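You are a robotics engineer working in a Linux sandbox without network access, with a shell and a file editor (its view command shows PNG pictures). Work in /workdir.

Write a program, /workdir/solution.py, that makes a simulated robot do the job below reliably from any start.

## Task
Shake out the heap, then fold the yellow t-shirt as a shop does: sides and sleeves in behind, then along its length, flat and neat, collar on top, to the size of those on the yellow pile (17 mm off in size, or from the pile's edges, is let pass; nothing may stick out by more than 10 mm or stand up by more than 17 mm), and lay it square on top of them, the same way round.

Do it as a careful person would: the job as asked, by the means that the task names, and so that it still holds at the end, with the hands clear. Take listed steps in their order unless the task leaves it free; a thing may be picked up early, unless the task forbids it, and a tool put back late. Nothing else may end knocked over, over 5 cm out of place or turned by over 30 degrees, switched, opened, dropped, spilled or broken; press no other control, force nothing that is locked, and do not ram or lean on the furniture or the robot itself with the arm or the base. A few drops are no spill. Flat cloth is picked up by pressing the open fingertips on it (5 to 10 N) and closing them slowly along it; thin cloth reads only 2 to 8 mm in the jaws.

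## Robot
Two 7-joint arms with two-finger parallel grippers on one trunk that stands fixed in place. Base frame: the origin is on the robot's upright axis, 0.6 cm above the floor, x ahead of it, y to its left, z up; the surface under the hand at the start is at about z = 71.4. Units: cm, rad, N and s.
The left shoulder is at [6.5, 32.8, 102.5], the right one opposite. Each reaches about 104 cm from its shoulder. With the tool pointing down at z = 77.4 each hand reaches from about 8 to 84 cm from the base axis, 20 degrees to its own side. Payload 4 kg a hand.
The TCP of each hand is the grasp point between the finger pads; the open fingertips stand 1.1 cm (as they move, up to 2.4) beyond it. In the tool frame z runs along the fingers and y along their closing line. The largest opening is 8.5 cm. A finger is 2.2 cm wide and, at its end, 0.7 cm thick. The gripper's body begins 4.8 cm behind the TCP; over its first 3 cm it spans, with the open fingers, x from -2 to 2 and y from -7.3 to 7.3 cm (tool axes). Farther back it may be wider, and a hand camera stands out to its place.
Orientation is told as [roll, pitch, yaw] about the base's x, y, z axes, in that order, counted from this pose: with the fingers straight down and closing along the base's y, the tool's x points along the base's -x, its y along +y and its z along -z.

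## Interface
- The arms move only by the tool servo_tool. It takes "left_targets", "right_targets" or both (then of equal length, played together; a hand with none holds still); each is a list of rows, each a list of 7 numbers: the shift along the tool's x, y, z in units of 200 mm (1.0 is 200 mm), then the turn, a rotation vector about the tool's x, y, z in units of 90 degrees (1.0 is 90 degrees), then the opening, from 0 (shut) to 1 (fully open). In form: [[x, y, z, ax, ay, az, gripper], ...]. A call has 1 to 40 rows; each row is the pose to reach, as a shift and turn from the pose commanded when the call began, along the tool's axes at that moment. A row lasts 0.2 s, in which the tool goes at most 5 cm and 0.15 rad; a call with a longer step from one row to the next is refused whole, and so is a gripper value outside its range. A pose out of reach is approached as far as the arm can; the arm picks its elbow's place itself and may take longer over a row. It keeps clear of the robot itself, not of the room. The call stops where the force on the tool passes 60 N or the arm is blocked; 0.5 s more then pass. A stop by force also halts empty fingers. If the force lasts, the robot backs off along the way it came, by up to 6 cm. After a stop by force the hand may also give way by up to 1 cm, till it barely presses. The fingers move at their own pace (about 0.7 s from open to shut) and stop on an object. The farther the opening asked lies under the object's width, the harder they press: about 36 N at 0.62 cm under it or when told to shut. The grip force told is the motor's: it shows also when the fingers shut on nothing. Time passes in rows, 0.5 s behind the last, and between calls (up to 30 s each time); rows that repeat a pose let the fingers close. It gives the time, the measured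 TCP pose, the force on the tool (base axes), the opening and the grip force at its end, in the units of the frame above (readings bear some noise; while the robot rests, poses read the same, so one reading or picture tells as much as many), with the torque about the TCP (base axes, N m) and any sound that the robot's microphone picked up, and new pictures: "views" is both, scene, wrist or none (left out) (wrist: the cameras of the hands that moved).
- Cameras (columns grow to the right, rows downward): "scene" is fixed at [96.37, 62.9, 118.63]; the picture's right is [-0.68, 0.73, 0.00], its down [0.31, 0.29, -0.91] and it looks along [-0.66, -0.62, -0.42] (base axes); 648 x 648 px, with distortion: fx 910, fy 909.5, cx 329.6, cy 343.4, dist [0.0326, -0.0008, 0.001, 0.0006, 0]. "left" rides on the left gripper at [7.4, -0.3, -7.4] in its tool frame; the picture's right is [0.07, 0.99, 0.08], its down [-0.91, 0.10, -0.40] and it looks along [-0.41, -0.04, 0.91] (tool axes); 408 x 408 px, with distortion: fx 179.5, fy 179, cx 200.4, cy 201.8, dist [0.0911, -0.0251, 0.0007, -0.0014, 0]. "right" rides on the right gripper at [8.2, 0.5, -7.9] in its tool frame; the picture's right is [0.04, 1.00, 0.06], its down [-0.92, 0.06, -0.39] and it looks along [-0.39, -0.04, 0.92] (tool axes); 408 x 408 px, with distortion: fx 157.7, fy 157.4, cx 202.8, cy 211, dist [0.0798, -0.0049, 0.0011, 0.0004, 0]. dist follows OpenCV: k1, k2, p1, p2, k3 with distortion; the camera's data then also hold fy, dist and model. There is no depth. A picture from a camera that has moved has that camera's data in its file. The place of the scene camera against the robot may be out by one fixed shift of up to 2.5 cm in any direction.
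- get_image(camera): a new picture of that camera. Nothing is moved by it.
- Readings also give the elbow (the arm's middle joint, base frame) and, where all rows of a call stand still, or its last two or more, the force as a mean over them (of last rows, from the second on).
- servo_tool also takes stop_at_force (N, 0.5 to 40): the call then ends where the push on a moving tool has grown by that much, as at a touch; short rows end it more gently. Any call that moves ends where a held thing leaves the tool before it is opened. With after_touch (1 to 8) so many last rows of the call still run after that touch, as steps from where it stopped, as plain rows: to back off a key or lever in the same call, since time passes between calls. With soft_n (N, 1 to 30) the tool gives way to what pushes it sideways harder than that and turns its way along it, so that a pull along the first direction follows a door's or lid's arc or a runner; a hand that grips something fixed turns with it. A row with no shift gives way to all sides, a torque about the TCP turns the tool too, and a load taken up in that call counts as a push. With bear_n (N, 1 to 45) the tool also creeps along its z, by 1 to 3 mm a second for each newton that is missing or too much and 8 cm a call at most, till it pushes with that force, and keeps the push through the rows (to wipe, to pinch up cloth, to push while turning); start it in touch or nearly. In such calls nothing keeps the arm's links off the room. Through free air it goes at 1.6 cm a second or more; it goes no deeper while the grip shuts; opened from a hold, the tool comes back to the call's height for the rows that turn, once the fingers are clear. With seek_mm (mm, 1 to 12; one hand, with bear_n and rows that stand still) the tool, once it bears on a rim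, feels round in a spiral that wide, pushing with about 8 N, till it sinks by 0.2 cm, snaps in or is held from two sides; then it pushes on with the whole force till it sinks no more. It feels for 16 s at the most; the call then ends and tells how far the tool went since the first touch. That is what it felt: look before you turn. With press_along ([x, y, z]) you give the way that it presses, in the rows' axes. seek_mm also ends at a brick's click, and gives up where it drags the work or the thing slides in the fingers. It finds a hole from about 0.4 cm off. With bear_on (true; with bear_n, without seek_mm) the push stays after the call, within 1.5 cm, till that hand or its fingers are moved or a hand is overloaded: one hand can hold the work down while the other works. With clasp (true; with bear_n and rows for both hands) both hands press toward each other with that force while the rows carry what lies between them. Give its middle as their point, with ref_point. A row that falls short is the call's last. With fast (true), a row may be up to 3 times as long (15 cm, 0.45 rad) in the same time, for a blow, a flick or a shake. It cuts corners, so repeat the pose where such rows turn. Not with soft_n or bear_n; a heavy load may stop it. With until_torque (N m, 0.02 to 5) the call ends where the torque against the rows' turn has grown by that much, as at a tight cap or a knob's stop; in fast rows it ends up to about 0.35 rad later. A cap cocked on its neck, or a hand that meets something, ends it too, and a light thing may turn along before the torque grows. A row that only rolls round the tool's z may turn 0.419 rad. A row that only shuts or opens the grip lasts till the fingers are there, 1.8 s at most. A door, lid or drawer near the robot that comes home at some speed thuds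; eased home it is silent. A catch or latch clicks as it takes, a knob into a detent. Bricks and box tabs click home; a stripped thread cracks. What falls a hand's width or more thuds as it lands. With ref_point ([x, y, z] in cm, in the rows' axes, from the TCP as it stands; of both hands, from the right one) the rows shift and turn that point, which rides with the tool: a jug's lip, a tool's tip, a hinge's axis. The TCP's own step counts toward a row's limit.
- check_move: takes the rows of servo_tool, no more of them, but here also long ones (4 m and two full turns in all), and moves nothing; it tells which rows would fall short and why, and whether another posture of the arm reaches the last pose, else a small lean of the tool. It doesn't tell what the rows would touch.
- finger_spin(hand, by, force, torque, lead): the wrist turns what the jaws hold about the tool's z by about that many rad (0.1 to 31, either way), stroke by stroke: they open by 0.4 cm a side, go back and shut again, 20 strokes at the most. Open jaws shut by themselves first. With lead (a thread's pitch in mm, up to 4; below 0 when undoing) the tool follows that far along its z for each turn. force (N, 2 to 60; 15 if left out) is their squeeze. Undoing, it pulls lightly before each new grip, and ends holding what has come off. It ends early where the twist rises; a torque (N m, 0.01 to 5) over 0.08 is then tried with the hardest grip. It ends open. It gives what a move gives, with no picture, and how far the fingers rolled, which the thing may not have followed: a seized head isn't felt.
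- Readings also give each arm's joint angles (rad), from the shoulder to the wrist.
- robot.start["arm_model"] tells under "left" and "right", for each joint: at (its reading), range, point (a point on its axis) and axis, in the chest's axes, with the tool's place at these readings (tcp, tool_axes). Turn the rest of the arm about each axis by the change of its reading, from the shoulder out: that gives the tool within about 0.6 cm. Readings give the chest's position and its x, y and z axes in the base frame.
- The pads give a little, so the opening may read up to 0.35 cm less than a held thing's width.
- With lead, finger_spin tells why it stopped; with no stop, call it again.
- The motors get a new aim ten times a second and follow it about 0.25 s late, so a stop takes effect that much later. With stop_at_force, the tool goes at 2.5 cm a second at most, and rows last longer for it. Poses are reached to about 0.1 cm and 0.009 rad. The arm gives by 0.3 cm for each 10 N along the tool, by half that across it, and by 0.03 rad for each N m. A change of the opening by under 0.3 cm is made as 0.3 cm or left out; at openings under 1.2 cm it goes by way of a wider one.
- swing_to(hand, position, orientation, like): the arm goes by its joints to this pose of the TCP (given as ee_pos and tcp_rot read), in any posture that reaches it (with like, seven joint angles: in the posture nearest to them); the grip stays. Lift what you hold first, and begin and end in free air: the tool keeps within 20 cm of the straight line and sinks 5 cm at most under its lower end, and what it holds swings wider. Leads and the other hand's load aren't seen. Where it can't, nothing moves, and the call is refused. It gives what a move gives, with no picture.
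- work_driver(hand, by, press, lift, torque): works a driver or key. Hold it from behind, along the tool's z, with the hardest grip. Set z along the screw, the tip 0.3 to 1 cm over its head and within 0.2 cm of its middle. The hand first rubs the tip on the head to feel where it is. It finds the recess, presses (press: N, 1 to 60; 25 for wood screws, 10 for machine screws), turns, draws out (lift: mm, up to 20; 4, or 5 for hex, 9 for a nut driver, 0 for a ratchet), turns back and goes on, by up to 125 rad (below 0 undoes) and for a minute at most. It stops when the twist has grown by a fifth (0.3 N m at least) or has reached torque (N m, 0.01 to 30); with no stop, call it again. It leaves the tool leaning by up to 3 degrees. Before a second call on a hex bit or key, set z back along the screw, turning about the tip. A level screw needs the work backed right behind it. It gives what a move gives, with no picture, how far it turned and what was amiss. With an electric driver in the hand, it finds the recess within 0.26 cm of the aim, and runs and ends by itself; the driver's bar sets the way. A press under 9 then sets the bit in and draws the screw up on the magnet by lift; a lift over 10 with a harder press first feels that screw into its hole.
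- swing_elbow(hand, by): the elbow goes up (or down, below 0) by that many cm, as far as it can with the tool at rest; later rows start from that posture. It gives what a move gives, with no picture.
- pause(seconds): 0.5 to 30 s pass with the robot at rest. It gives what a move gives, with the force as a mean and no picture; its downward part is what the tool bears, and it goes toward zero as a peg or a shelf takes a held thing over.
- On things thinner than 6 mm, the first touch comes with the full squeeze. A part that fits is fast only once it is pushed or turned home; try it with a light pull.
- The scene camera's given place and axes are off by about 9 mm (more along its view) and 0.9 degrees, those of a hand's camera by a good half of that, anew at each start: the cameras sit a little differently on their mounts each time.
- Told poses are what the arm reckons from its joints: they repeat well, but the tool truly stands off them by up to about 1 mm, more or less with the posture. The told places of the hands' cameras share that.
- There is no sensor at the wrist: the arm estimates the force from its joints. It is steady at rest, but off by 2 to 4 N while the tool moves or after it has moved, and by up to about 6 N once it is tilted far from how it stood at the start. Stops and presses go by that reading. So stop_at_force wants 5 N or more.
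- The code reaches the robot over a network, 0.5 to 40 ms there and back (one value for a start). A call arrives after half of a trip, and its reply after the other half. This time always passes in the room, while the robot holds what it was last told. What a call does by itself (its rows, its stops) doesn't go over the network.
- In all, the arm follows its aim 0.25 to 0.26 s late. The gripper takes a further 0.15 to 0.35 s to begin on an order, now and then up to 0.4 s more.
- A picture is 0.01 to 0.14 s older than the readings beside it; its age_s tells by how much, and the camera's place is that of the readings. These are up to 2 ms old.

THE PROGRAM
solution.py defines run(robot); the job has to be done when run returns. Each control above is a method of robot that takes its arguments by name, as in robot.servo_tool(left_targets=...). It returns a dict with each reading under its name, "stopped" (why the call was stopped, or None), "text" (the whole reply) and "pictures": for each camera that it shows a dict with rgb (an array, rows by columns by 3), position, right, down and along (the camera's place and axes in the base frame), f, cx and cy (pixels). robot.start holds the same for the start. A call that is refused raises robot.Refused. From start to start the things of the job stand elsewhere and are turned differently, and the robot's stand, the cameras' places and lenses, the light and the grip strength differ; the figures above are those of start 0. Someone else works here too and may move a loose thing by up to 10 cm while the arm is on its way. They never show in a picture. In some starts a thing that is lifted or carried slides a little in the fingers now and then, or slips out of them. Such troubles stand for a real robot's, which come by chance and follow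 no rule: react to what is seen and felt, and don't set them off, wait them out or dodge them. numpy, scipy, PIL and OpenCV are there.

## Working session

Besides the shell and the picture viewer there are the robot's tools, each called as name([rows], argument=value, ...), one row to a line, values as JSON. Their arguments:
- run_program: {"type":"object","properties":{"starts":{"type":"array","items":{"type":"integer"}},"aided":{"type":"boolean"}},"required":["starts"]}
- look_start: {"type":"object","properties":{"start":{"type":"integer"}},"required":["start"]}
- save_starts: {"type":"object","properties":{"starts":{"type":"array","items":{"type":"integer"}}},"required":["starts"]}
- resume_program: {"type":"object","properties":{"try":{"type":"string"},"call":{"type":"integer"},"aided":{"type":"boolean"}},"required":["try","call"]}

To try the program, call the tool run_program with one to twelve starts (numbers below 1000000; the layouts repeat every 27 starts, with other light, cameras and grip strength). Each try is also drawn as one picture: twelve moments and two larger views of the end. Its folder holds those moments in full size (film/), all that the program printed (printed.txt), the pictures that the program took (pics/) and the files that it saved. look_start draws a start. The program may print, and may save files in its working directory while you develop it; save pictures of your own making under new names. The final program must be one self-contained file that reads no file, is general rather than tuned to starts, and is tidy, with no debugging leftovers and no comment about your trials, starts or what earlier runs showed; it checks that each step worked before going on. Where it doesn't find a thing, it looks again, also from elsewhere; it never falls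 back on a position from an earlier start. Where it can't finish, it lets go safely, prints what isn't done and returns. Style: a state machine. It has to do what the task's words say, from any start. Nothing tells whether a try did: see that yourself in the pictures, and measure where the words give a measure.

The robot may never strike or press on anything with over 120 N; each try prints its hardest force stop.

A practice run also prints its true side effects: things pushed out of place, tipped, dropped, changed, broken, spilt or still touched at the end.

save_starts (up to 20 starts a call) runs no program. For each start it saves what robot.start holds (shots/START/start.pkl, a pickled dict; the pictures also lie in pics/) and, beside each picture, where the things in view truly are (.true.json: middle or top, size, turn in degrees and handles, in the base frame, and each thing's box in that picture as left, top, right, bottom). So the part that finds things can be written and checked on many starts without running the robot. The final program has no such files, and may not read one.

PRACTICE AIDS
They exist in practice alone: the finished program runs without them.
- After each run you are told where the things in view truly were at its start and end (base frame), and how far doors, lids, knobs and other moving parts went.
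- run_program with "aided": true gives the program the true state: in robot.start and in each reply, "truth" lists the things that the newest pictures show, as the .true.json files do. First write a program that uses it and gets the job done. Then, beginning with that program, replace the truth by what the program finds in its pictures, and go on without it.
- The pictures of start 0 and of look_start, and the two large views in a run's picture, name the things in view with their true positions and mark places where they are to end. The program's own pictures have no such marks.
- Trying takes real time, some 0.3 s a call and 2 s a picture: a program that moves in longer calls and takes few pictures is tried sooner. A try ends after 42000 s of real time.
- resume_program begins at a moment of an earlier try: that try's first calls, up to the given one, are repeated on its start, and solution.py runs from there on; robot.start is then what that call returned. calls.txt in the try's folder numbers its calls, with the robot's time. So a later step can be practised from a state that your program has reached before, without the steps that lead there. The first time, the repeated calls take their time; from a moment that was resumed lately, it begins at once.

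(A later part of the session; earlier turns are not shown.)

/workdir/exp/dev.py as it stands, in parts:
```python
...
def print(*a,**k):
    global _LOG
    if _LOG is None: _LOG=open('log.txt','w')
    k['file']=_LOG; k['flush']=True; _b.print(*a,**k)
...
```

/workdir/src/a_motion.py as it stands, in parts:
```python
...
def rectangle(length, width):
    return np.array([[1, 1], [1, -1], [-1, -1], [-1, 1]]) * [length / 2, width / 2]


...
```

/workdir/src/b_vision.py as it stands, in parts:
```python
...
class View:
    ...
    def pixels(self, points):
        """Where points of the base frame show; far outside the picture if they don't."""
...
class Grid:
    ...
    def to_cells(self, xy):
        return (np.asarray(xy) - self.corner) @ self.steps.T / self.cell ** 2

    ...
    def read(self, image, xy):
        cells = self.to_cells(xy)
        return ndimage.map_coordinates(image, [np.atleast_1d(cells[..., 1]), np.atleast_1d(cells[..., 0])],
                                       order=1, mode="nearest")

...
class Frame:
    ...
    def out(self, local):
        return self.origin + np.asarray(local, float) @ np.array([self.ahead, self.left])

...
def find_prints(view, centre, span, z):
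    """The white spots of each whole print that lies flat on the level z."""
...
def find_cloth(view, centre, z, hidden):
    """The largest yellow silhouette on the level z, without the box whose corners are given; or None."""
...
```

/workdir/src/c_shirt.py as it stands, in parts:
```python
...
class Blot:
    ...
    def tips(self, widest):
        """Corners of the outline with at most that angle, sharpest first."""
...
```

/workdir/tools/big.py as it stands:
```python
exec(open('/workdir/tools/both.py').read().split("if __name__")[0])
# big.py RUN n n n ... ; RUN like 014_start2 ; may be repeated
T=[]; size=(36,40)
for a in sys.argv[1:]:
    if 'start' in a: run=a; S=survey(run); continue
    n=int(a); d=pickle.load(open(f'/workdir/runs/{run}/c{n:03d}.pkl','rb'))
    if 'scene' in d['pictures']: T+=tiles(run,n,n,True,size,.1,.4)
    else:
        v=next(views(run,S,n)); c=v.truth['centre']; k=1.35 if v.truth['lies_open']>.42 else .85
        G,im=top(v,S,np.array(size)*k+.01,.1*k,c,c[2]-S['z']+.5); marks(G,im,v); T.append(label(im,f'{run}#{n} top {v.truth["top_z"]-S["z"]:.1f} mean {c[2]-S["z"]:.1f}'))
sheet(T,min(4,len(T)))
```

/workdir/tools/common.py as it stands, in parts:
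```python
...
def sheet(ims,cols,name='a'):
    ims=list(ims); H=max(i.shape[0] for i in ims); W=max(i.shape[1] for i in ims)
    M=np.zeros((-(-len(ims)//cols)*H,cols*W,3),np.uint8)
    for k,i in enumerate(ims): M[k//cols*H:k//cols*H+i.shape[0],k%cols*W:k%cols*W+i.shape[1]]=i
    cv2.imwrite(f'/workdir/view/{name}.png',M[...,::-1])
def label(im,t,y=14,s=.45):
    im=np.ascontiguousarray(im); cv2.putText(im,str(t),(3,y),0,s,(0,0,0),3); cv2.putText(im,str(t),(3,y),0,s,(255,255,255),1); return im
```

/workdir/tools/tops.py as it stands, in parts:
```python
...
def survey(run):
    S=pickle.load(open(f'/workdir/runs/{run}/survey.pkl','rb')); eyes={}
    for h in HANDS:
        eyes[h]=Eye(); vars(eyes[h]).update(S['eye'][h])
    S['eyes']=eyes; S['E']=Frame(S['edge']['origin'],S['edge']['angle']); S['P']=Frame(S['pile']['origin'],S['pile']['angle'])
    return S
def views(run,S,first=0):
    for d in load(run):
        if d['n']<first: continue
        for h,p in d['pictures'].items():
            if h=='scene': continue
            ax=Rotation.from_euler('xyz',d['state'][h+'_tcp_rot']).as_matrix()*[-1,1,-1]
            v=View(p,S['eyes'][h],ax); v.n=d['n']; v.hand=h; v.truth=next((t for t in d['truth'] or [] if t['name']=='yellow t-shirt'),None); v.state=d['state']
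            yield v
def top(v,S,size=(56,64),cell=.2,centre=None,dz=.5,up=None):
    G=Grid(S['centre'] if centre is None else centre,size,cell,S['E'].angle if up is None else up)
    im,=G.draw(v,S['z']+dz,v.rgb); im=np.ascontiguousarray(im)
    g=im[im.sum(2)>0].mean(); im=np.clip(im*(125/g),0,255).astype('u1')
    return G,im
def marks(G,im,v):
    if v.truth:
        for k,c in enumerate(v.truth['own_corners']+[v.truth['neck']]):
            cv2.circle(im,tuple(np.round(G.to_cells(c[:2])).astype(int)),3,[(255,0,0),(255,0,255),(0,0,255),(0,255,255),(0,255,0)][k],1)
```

View /workdir/view/a.png

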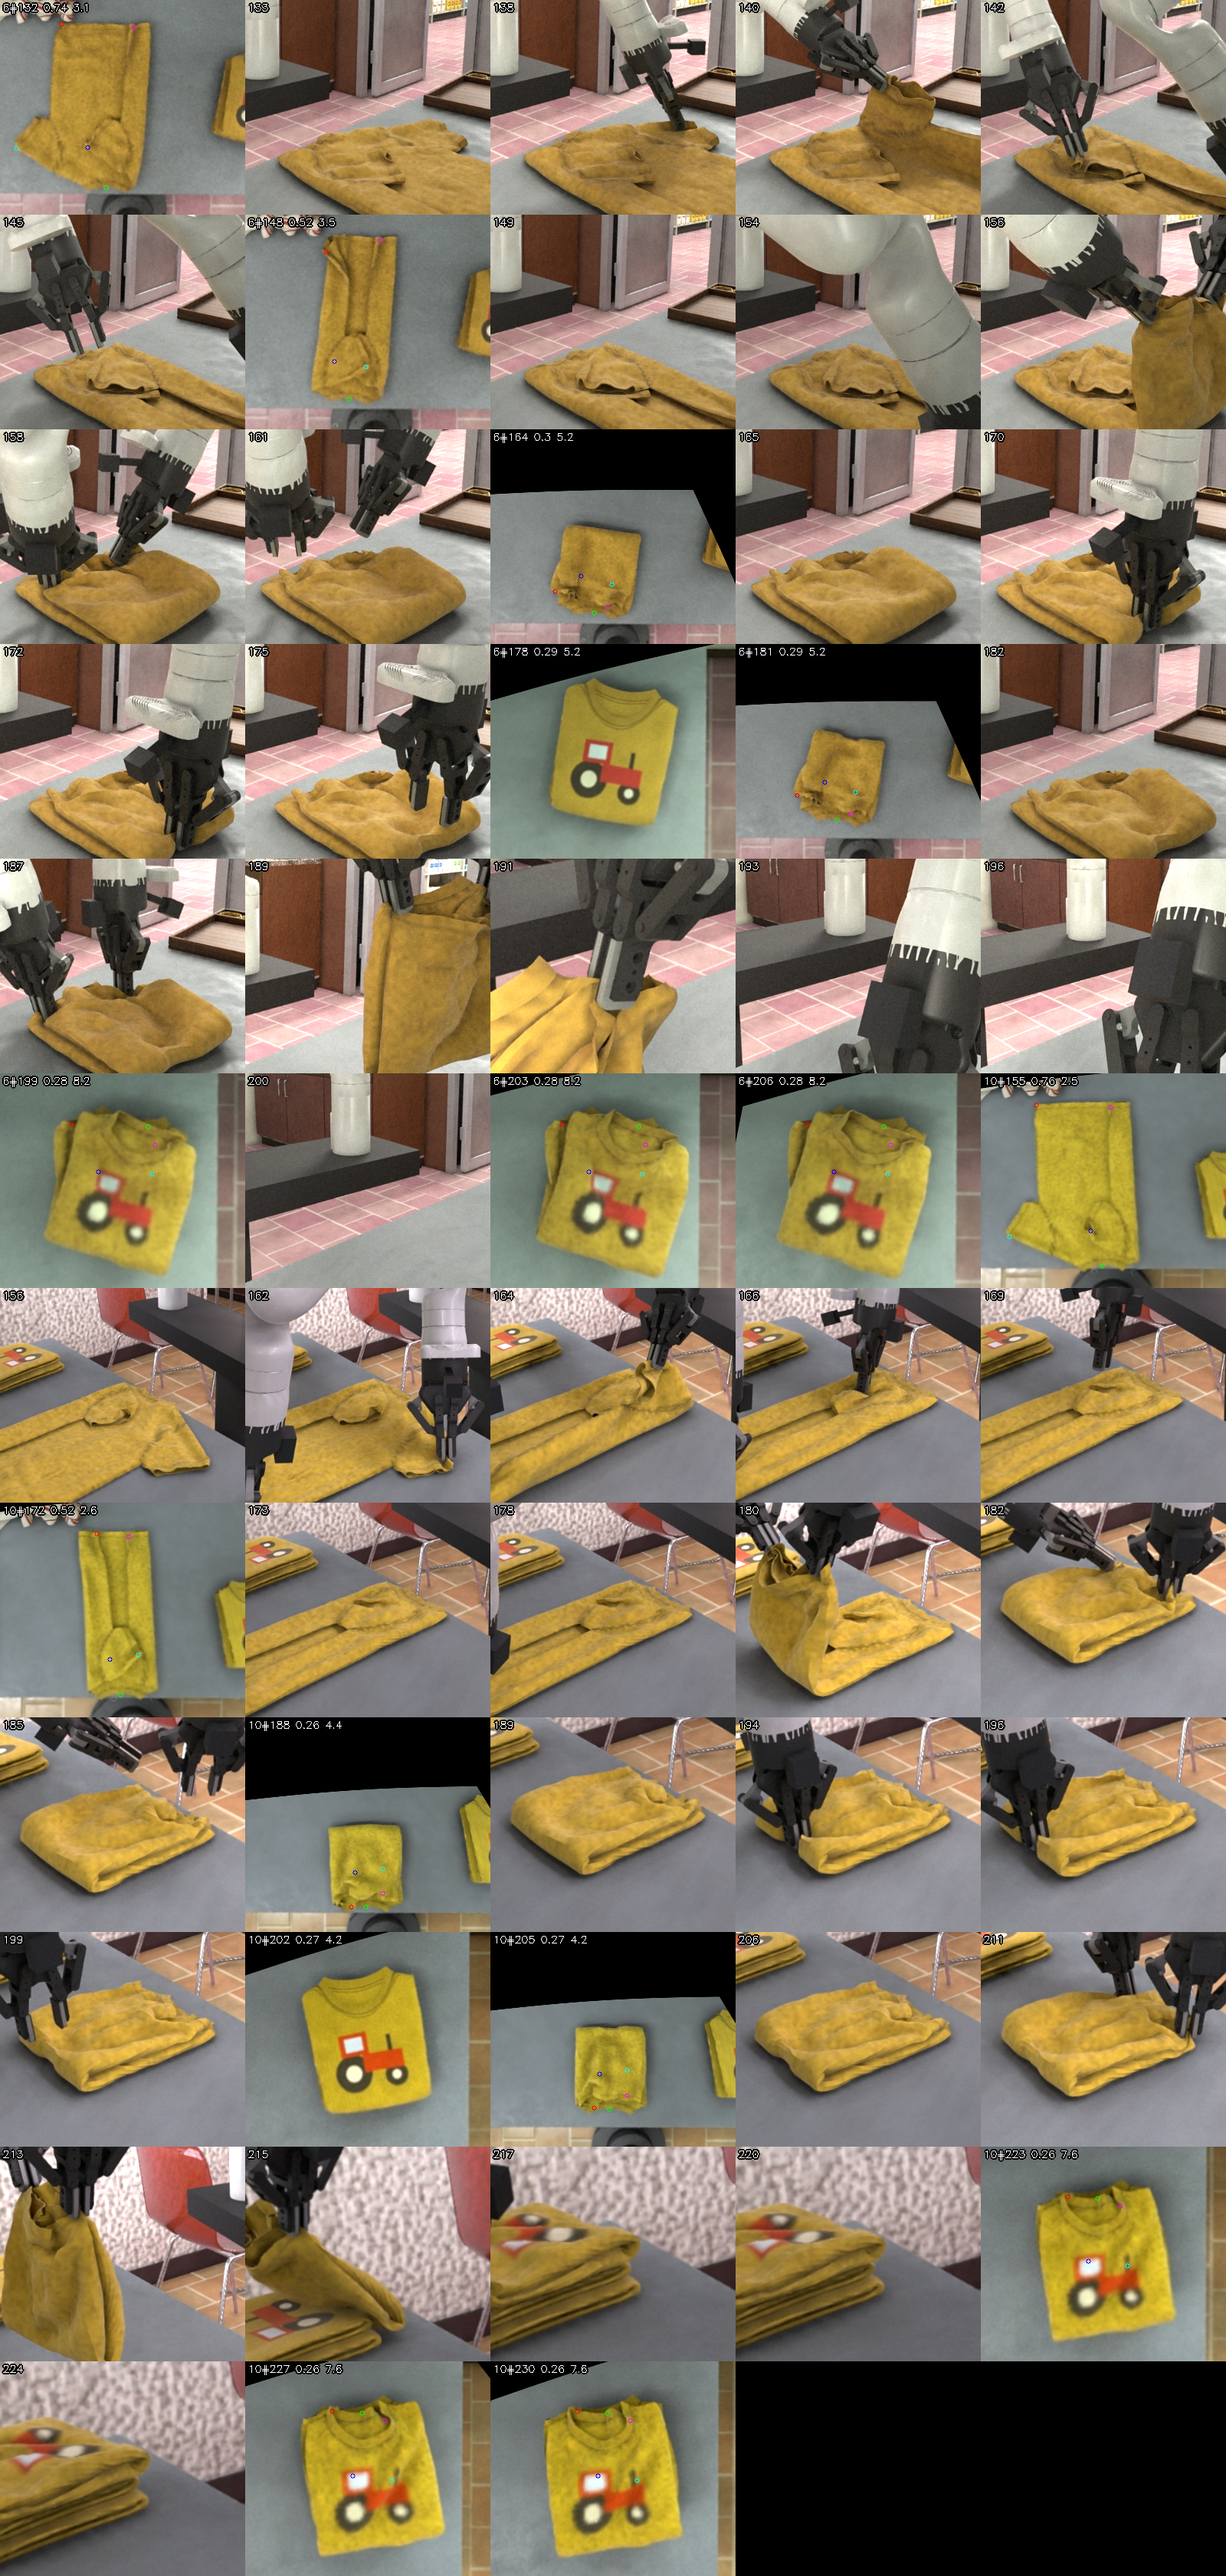

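```bash
cd /workdir && python3 tools/both.py 018 14:193-210 5:102-139w 5:204-236w 13:189-247w | head; grep -E "^   #(22[4-9]|23[01]|12[4-9]|13[0-4]) |PLAN" runs/018_start5/log.txt | sed -E 's/array//g; s/ +/ /g' | cut -c1-330 | tail -22
```

```text
 #129 servo_tool l10 r10 {'fast': True} t=247.5 real=1741 | l [55.36, -3.15, 122.67] F[0.4, -0.1, -0.2] o=0.28 | r [78.26, -19.01, 122.89] F[-0.3, 0.6, -0.5] o=0.24
 #130 get_image {'camera': 'scene'} t= real=1742
 #131 servo_tool l15 r15 t=251.1 real=1785 | l [42.29, -23.01, 75.5] F[-0.1, 0.8, 6.3] o=0.28 | r [65.31, -38.65, 75.61] F[0.1, 0.1, 3.1] o=0.24
 #132 get_image {'camera': 'scene'} t= real=1786
 #133 servo_tool l1 r1 t=252.4 real=1800 | l [42.3, -22.95, 75.42] F[-0.3, 0.0, 3.3] o=2.48 | r [65.26, -38.64, 75.45] F[1.2, -0.2, 0.7] o=2.52
 #134 servo_tool l4 r4 t=253.8 real=1813 | l [40.33, -23.36, 79.33] F[0.1, 0.2, 0.4] o=2.48 | r [65.65, -40.6, 79.52] F[0.3, 0.1, 0.6] o=2.52
PLAN 1.24 20 ('left', ([53.48, -0.59, 72.55, 0.3 , 0.01, -0.03]), ([-0.67, -0.02, -0.03]), ([-0.67, -0.02, -0.03])) ('right', ([ 65.69, -41.21, 72.82, -0.46, 0.24, -0.08]), ([-1.43, 0.07, -0.24]), ([-1.43, 0.07, -0.24]))
PLAN 1.06 20 ('right', ([ 82.22, -18.21, 72.99, 2.42, 0.28, -0.29]), ([ 1.52, 0.04, -0.09]), ([ 0.92, -0.22, -0.31])) ('left', ([60.21, 0.82, 72.56, -0.2 , -0.01, -0.03]), ([-1.62, 0.07, -0.28]), ([-1.7 , 0.79, -0.56]))
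PLAN 0.53 20 ('left', ([59.37, 2.82, 72.56, 0.23, 0.01, -0.03]), ([-0.03, 0.42, -0.78]), ([-1.51, 0.5 , -0.38])) ('right', ([ 43.72, -22.58, 72.56, 1.54, 0.04, -0. ]), ([-0.03, 0.22, -0.01]), ([-0.2 , 0.64, 0.49]))
PLAN 1.06 20 ('right', ([ 82.22, -18.21, 72.99, 2.42, 0.28, -0.29]), ([ 1.52, 0.04, -0.09]), ([ 0.92, -0.22, -0.31])) ('left', ([60.21, 0.82, 72.56, -0.2 , -0.01, -0.03]), ([-1.62, 0.07, -0.28]), ([-1.7 , 0.79, -0.56]))
PLAN 0.99 20 ('right', ([ 81.79, -14.46, 73.1 , 2.36, 0.33, -0.38]), ([1.6 , 0.05, 0.01]), ([ 0.66, -0.22, -0.31])) ('left', ([56.06, 0.11, 72.83, 0. , 0.25, -0.03]), ([-1.54, 0.01, -0.47]), ([-1.7 , 0.72, -0.78]))
PLAN 0.95 20 ('right', ([ 80.24, -10.58, 72.94, 2.56, 0.27, -0.22]), ([1.68, 0.05, 0.01]), ([ 0.66, -0.2 , -0.2 ])) ('left', ([53.06, -2.28, 72.83, -0.06, 0.25, -0.05]), ([-1.46, 0.02, -0.21]), ([-1.96, 0.7 , -0.78]))
PLAN 2.62 20 ('right', ([ 41. , -24.42, 72.56, -1.1 , 0.03, 0.02]), ([-0.2, 0. , 0. ]), ([0.4, 0. , 0. ])) ('left', ([ 64.56, -39.85, 73.33, -1.1 , 0.37, -0.65]), ([ 0.32, 0.71, -0.07]), ([ 0.4 , 1.08, -0.34]))
PLAN 1.08 20 ('right', ([ 82.71, -17.32, 73.05, -0.72, 0.31, -0.32]), ([-0.64, 0.51, -0.02]), ([-0.58, 0.4 , -0.22])) ('left', ([62.48, 1.38, 72.83, -0.2 , 0.24, -0.08]), ([-0.64, 0.38, -0.28]), ([-1.1 , 0.14, -0.21]))
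 #224 servo_tool l6 r6 {'fast': True} t=424.3 real=3450 | l [61.92, 1.56, 90.35] F[-1.6, -1.2, -0.7] o=3.76 | r [81.9, -16.71, 90.07] F[0.1, -0.3, -0.1] o=3.68
 #225 servo_tool l6 r6 t=426.0 real=3454 | l [61.68, 1.71, 75.41] F[-0.4, 1.0, 0.7] o=3.76 | r [81.71, -16.53, 75.3] F[-0.1, -0.6, -0.7] o=3.68
 #226 servo_tool r5 l5 {'bear_n': 8} t=427.6 real=3466 | l [61.92, 1.52, 75.17] F[-0.7, 1.0, 7.7] o=3.8 | r [81.99, -16.49, 75.14] F[-2.6, 1.2, 7.7] o=3.72
 #227 servo_tool r5 l5 t=434.3 real=3524 | l [61.75, 0.18, 75.39] F[-1.8, 4.4, 9.1] o=0.36 | r [81.19, -17.76, 75.34] F[1.7, 0.5, 8.3] o=0.36
 #228 get_image {'camera': 'scene'} t= real=3525
 #229 servo_tool l10 r10 {'fast': True} t=437.3 real=3550 | l [55.01, -2.98, 122.75] F[0.0, 1.0, 1.5] o=0.36 | r [78.37, -19.0, 123.04] F[-1.6, 0.6, 0.2] o=0.36
 #230 get_image {'camera': 'scene'} t= real=3550
 #231 servo_tool l15 r15 t=440.9 real=3576 | l [48.52, -12.79, 91.17] F[-0.4, 0.1, -0.4] o=0.36 | r [71.89, -29.61, 89.4] F[-0.3, 0.4, -0.1] o=0.36 left hand out of reach, approached as far as the arm can: row 9 (row 9: the arm would meet the other arm; short by 2.0 cm and 0.052 rad)
```

View /workdir/view/a.png

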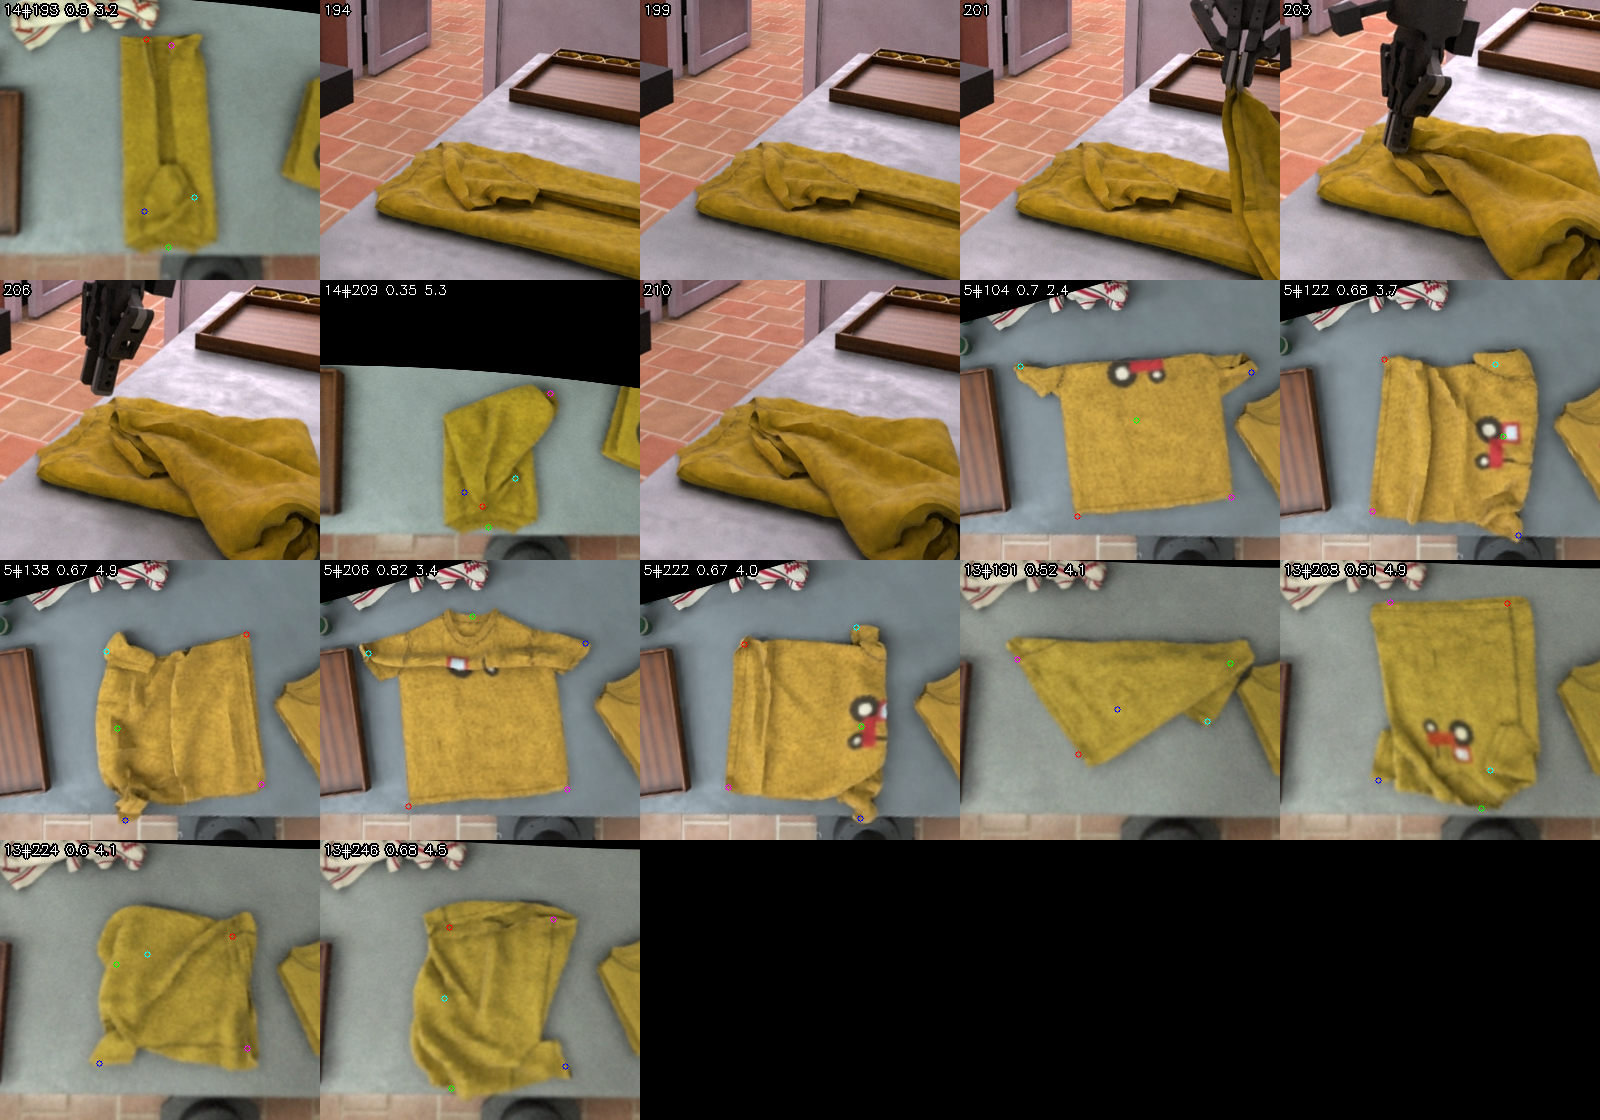

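```bash
cd /workdir && cat tools/common.py tools/harn.py; cat > tools/tipsheet.py <<'E'
exec(open('/workdir/tools/tops.py').read())
import re
T=[]
for f in sorted(glob.glob(f'/workdir/runs/{sys.argv[1]}*/log.txt'),key=lambda f:int(f.split('start')[1].split('/')[0])):
    run=f.split('/')[-2]; S=survey(run); txt=open(f).read(); VV={v.n:v for v in views(run,S,50)}
    for m in re.finditer(r'STATE lift_by_tips (\d+)',txt):
        n=int(m[1]); v=VV[max(k for k in VV if k<=n)]; rest=txt[m.end():]
        G,im=top(v,S,(50,66),.25); marks(G,im,v)
        pile=np.c_[np.tile(S['P'].out(rectangle(24,20)),(2,1)),[S['z']]*4+[S['pile_z']]*4]
        B=find_cloth(v,S['centre'],S['z']+.3,pile)
        for t in B.tips(2.15): cv2.drawMarker(im,tuple(np.round(G.to_cells(t)).astype(int)),(255,255,255),cv2.MARKER_CROSS,7)
        nxt=re.search(r'STATE (\w+)',rest)[1]
        if nxt=='spread':
            for p in re.findall(r'\| \w (\[.*?\])',re.search(r'.*bear_n.*',rest)[0]): cv2.circle(im,tuple(np.round(G.to_cells(eval(p)[:2])).astype(int)),7,(0,0,0),1)
        r=re.search(r'SEEN area \d+ hem ([\d.]+)',rest)
        T.append(label(im,f'{run[9:]}#{n} {nxt[:5]} {r and r[1]}'))
sheet(T,6)
E
python3 tools/tipsheet.py 018
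```

```text
import pickle,glob,sys,os,numpy as np,cv2,time
np.set_printoptions(precision=2,suppress=True,linewidth=170)
for f in sorted(glob.glob('/workdir/src/[a-y]_*.py')): exec(compile(open(f).read(),f,'exec'))
def load(run):
    out=[]
    for f in sorted(glob.glob(f'/workdir/runs/{run}/c*.pkl')):
        d=pickle.load(open(f,'rb')); d['n']=int(os.path.basename(f)[1:-4]); out.append(d)
    return out
def sheet(ims,cols,name='a'):
    ims=list(ims); H=max(i.shape[0] for i in ims); W=max(i.shape[1] for i in ims)
    M=np.zeros((-(-len(ims)//cols)*H,cols*W,3),np.uint8)
    for k,i in enumerate(ims): M[k//cols*H:k//cols*H+i.shape[0],k%cols*W:k%cols*W+i.shape[1]]=i
    cv2.imwrite(f'/workdir/view/{name}.png',M[...,::-1])
def label(im,t,y=14,s=.45):
    im=np.ascontiguousarray(im); cv2.putText(im,str(t),(3,y),0,s,(0,0,0),3); cv2.putText(im,str(t),(3,y),0,s,(255,255,255),1); return im
exec(open('/workdir/tools/tops.py').read())
import pickle as _pickle, os as _os
src=open('/workdir/exp/dev.py').read(); exec(src[src.index('def restore'):]); exec(open('/workdir/exp/lib.py').read())
RUNS={int(r.split('start')[1]):os.path.basename(r) for r in glob.glob('/workdir/runs/007*')+glob.glob('/workdir/runs/012*')+glob.glob('/workdir/runs/mock*')}
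def bench(run):
    class R: start=pickle.load(open(f'/workdir/shots/{int(run.split("start")[1])%27}/start.pkl','rb'))
    b=Folding(R); restore(b,run); t=b.table
    t.clear=t.grid.depth(t.free|(t.edge.into(t.grid.points)[...,0]<2.5)); b.place=b.choose_place()
    for h in HANDS: b.at[h]=b.parked(h,b.centre)
    return b
```

View /workdir/view/a.png

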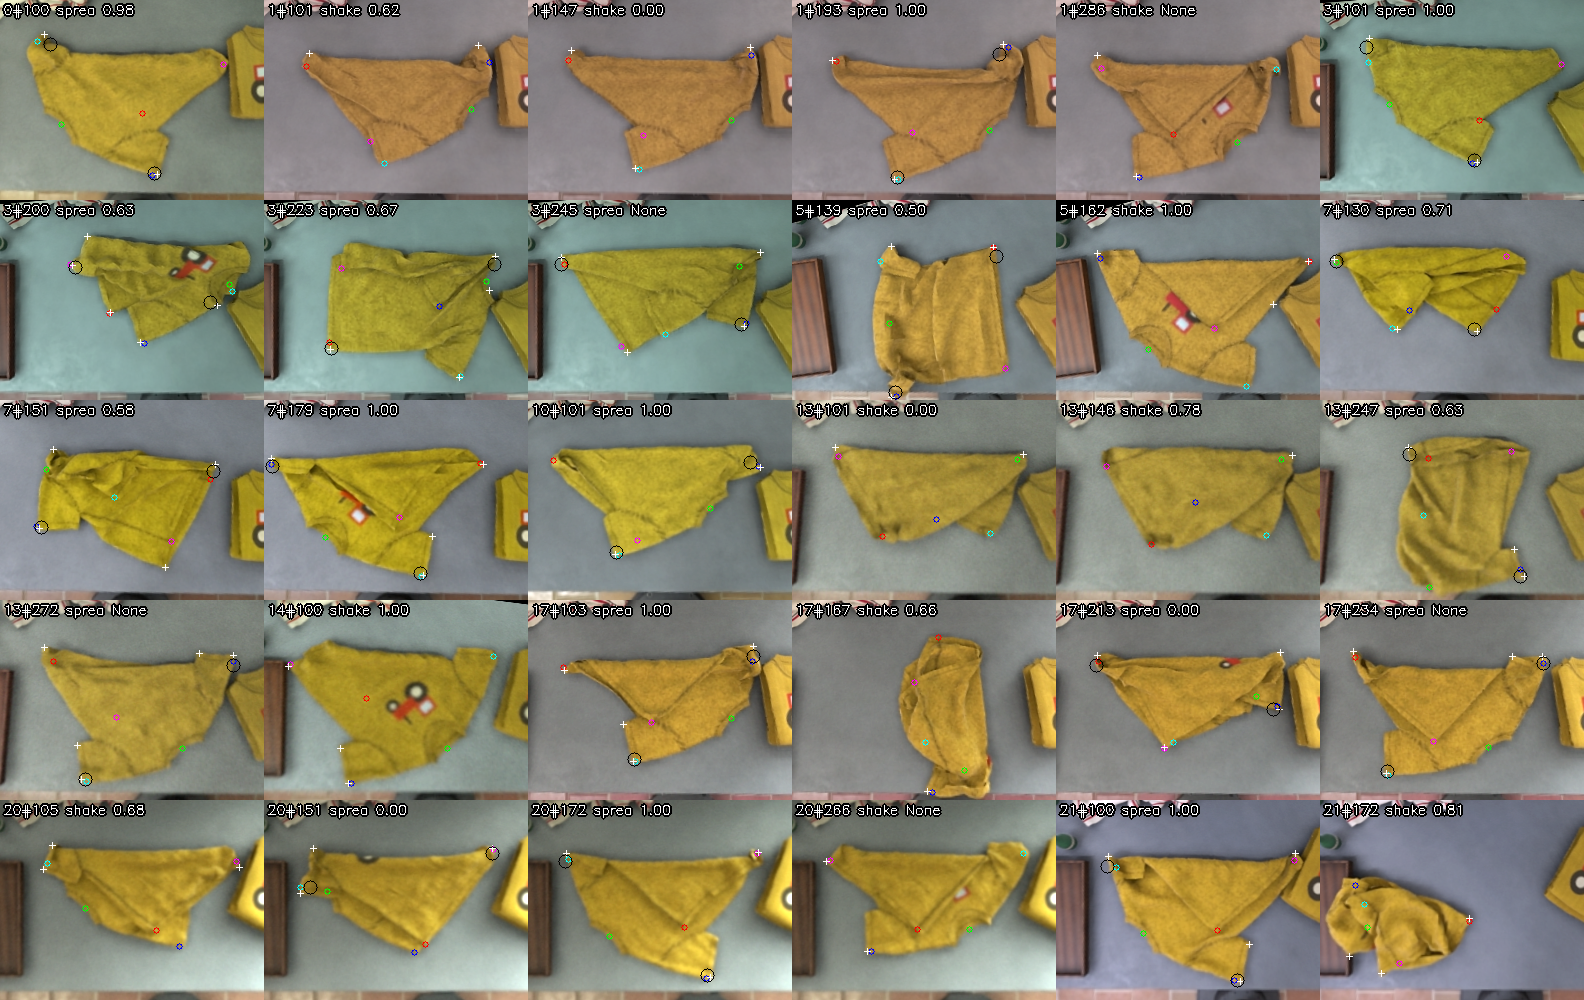

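```bash
cd /workdir && cat > /tmp/col.py <<'E'
exec(open('/workdir/tools/tops.py').read())
R=[]
for f in sorted(glob.glob('/workdir/runs/01[238]*/survey.pkl')):
    run=f.split('/')[-2]; S=survey(run); seen=set()
    for v in views(run,S,8):
        if v.n>45: break
        if v.hand in seen or not find_prints(v,S['P'].origin,60,S['pile_z']): continue
        seen.add(v.hand)
        def at(P):
            uv=v.pixels(np.c_[S['P'].out(P),[S['pile_z']]*len(P)]).round().astype(int).clip(0,407); L=np.median(v.logs[uv[:,1],uv[:,0]],0)
            return np.r_[-np.diff(L)-v.eye.table_tint,L[0]]
        c=at([(3,-3),(3,3),(4,0),(-1,-6),(0,7)]); r=at([(-3.7,-2),(-3.5,-1),(-3.5,-3)]); w=at([(-7,3),(-5,5),(-6.4,4.4)])
        R.append((run[9:]+v.hand[0],*c[:2],*r[:2],r[2]-c[2],*w[:2],w[2]-c[2],v.eye.cloth_tint))
D={r[0]:r[1:] for r in R}; A=np.array(list(D.values()))
print('cloth redder,yellower | red redder,yellower,dR | wheel r,y,dR | tint'); print(A.min(0)); print(np.median(A,0)); print(A.max(0)); print(len(A))
for k in ('7l','7r','1l','1r'): print(k,np.array(D.get(k,0)))
print(np.sort(A[:,2]/A[:,8])[[0,1,2,-1]],np.sort(A[:,2]/A[:,3])[[0,1,2,-1]],np.sort(A[:,0]/A[:,1])[[0,1,-2,-1]],np.sort((A[:,2]-A[:,0]))[[0,1,2,-1]])
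E
python3 /tmp/col.py
```

```text
cloth redder,yellower | red redder,yellower,dR | wheel r,y,dR | tint
[ 0.15  0.61  0.84 -0.07 -0.01  0.08  0.13 -1.05  0.61]
[ 0.23  0.92  1.03  0.39  0.08  0.13  0.23 -0.91  0.91]
[ 0.34  1.52  1.3   1.34  0.14  0.19  0.4  -0.66  1.56]
45
7l 0
7r [ 0.17  1.28  0.98  1.07  0.13  0.12  0.35 -0.87  1.25]
1l [ 0.25  0.61  0.95  0.01 -0.    0.15  0.13 -0.92  0.61]
1r [ 0.26  0.92  1.1   0.18  0.03  0.19  0.22 -0.92  0.91]
[0.68 0.78 0.78 1.56] [-38.67 -30.46 -29.35 109.59] [0.11 0.13 0.39 0.41] [0.66 0.68 0.69 0.97]
```

```bash
cd /workdir && grep -A1 -E "^   #(13[5-9]|14[0-8]) " runs/018_start6/log.txt | sed -E 's/ +/ /g' | cut -c1-130; python3 tools/big.py 018_start6 132 148 164 199 018_start10 155 172 188 223
```

```text
 #135 servo_tool l5 r5 t=226.9 real=1542 | l [79.6, 31.87, 74.16] F[1.5, -2.4, 2.9] o=4.73 | r [48.72, 39.97, 74.01] F[0.0, -0.4, 
 #136 servo_tool l5 r5 {'bear_n': 8} t=228.4 real=1559 | l [80.11, 31.59, 73.99] F[-1.9, -0.9, 8.7] o=4.75 | r [48.9, 40.23, 74.01
 #137 servo_tool l5 r5 t=235.5 real=1668 | l [79.18, 29.94, 74.21] F[1.6, -1.4, 9.8] o=0.29 | r [50.36, 39.21, 74.18] F[-0.4, -0.3
 #138 get_image {'camera': 'scene'} t= real=1669
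 truth [[81.1, 30.1, 72.4], [84.2, 15.1, 73.7], [52.2, 24.6, 73.5], [51.9, 41.1, 72.5]] neck [42.3, 18.8, 72.0] open 0.71 top 74.6
 #139 servo_tool l15 r15 t=240.3 real=1746 | l [79.5, 28.03, 75.04] F[0.3, -0.6, 0.1] o=0.29 | r [49.03, 28.14, 83.19] F[1.6, -0.6
 #140 get_image {'camera': 'scene'} t= real=1747
 truth [[79.6, 29.5, 72.5], [84.2, 15.2, 73.7], [52.1, 24.5, 73.5], [51.9, 28.5, 83.2]] neck [42.3, 18.7, 71.9] open 0.57 top 84.0
 #141 servo_tool l12 r12 t=244.0 real=1802 | l [78.43, 26.49, 74.76] F[0.0, -0.7, 0.9] o=0.29 | r [49.6, 17.44, 75.45] F[1.7, -0.6
 #142 get_image {'camera': 'scene'} t= real=1803
 truth [[79.0, 28.9, 72.5], [84.2, 15.1, 73.7], [52.2, 23.7, 73.4], [51.8, 16.3, 73.7]] neck [42.3, 18.7, 71.9] open 0.51 top 74.9
 #143 servo_tool l1 r1 t=245.3 real=1822 | l [78.43, 26.49, 74.77] F[0.3, -0.7, 0.5] o=2.47 | r [49.6, 17.45, 75.46] F[1.5, -0.6, 
 #144 servo_tool l4 r4 t=247.4 real=1845 | l [79.47, 24.78, 78.7] F[0.5, -0.9, 0.3] o=2.47 | r [49.42, 15.41, 79.38] F[-0.9, -1.4,
 #145 get_image {'camera': 'scene'} t= real=1846
 truth [[79.9, 28.2, 74.2], [84.3, 14.6, 73.7], [51.6, 23.4, 73.0], [51.0, 15.2, 73.8]] neck [42.3, 18.8, 71.8] open 0.52 top 75.0
 #146 servo_tool l9 r9 {'fast': True} t=250.8 real=1848 | l [57.85, 19.81, 119.97] F[0.3, -0.3, 0.1] o=8.52 | r [46.81, -41.81, 10
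 #147 pause {'seconds': 0.5} t=251.9 real=1849 | l [57.85, 19.82, 119.99] F[0.3, -0.2, 0.1] o=8.52 | r [46.8, -41.82, 105.81] F[0.
 #148 get_image {'camera': 'left'} t= real=1850
 truth [[79.9, 28.2, 74.2], [84.3, 14.6, 73.7], [51.6, 23.4, 73.0], [51.0, 15.2, 73.8]] neck [42.3, 18.8, 71.8] open 0.52 top 75.0
```

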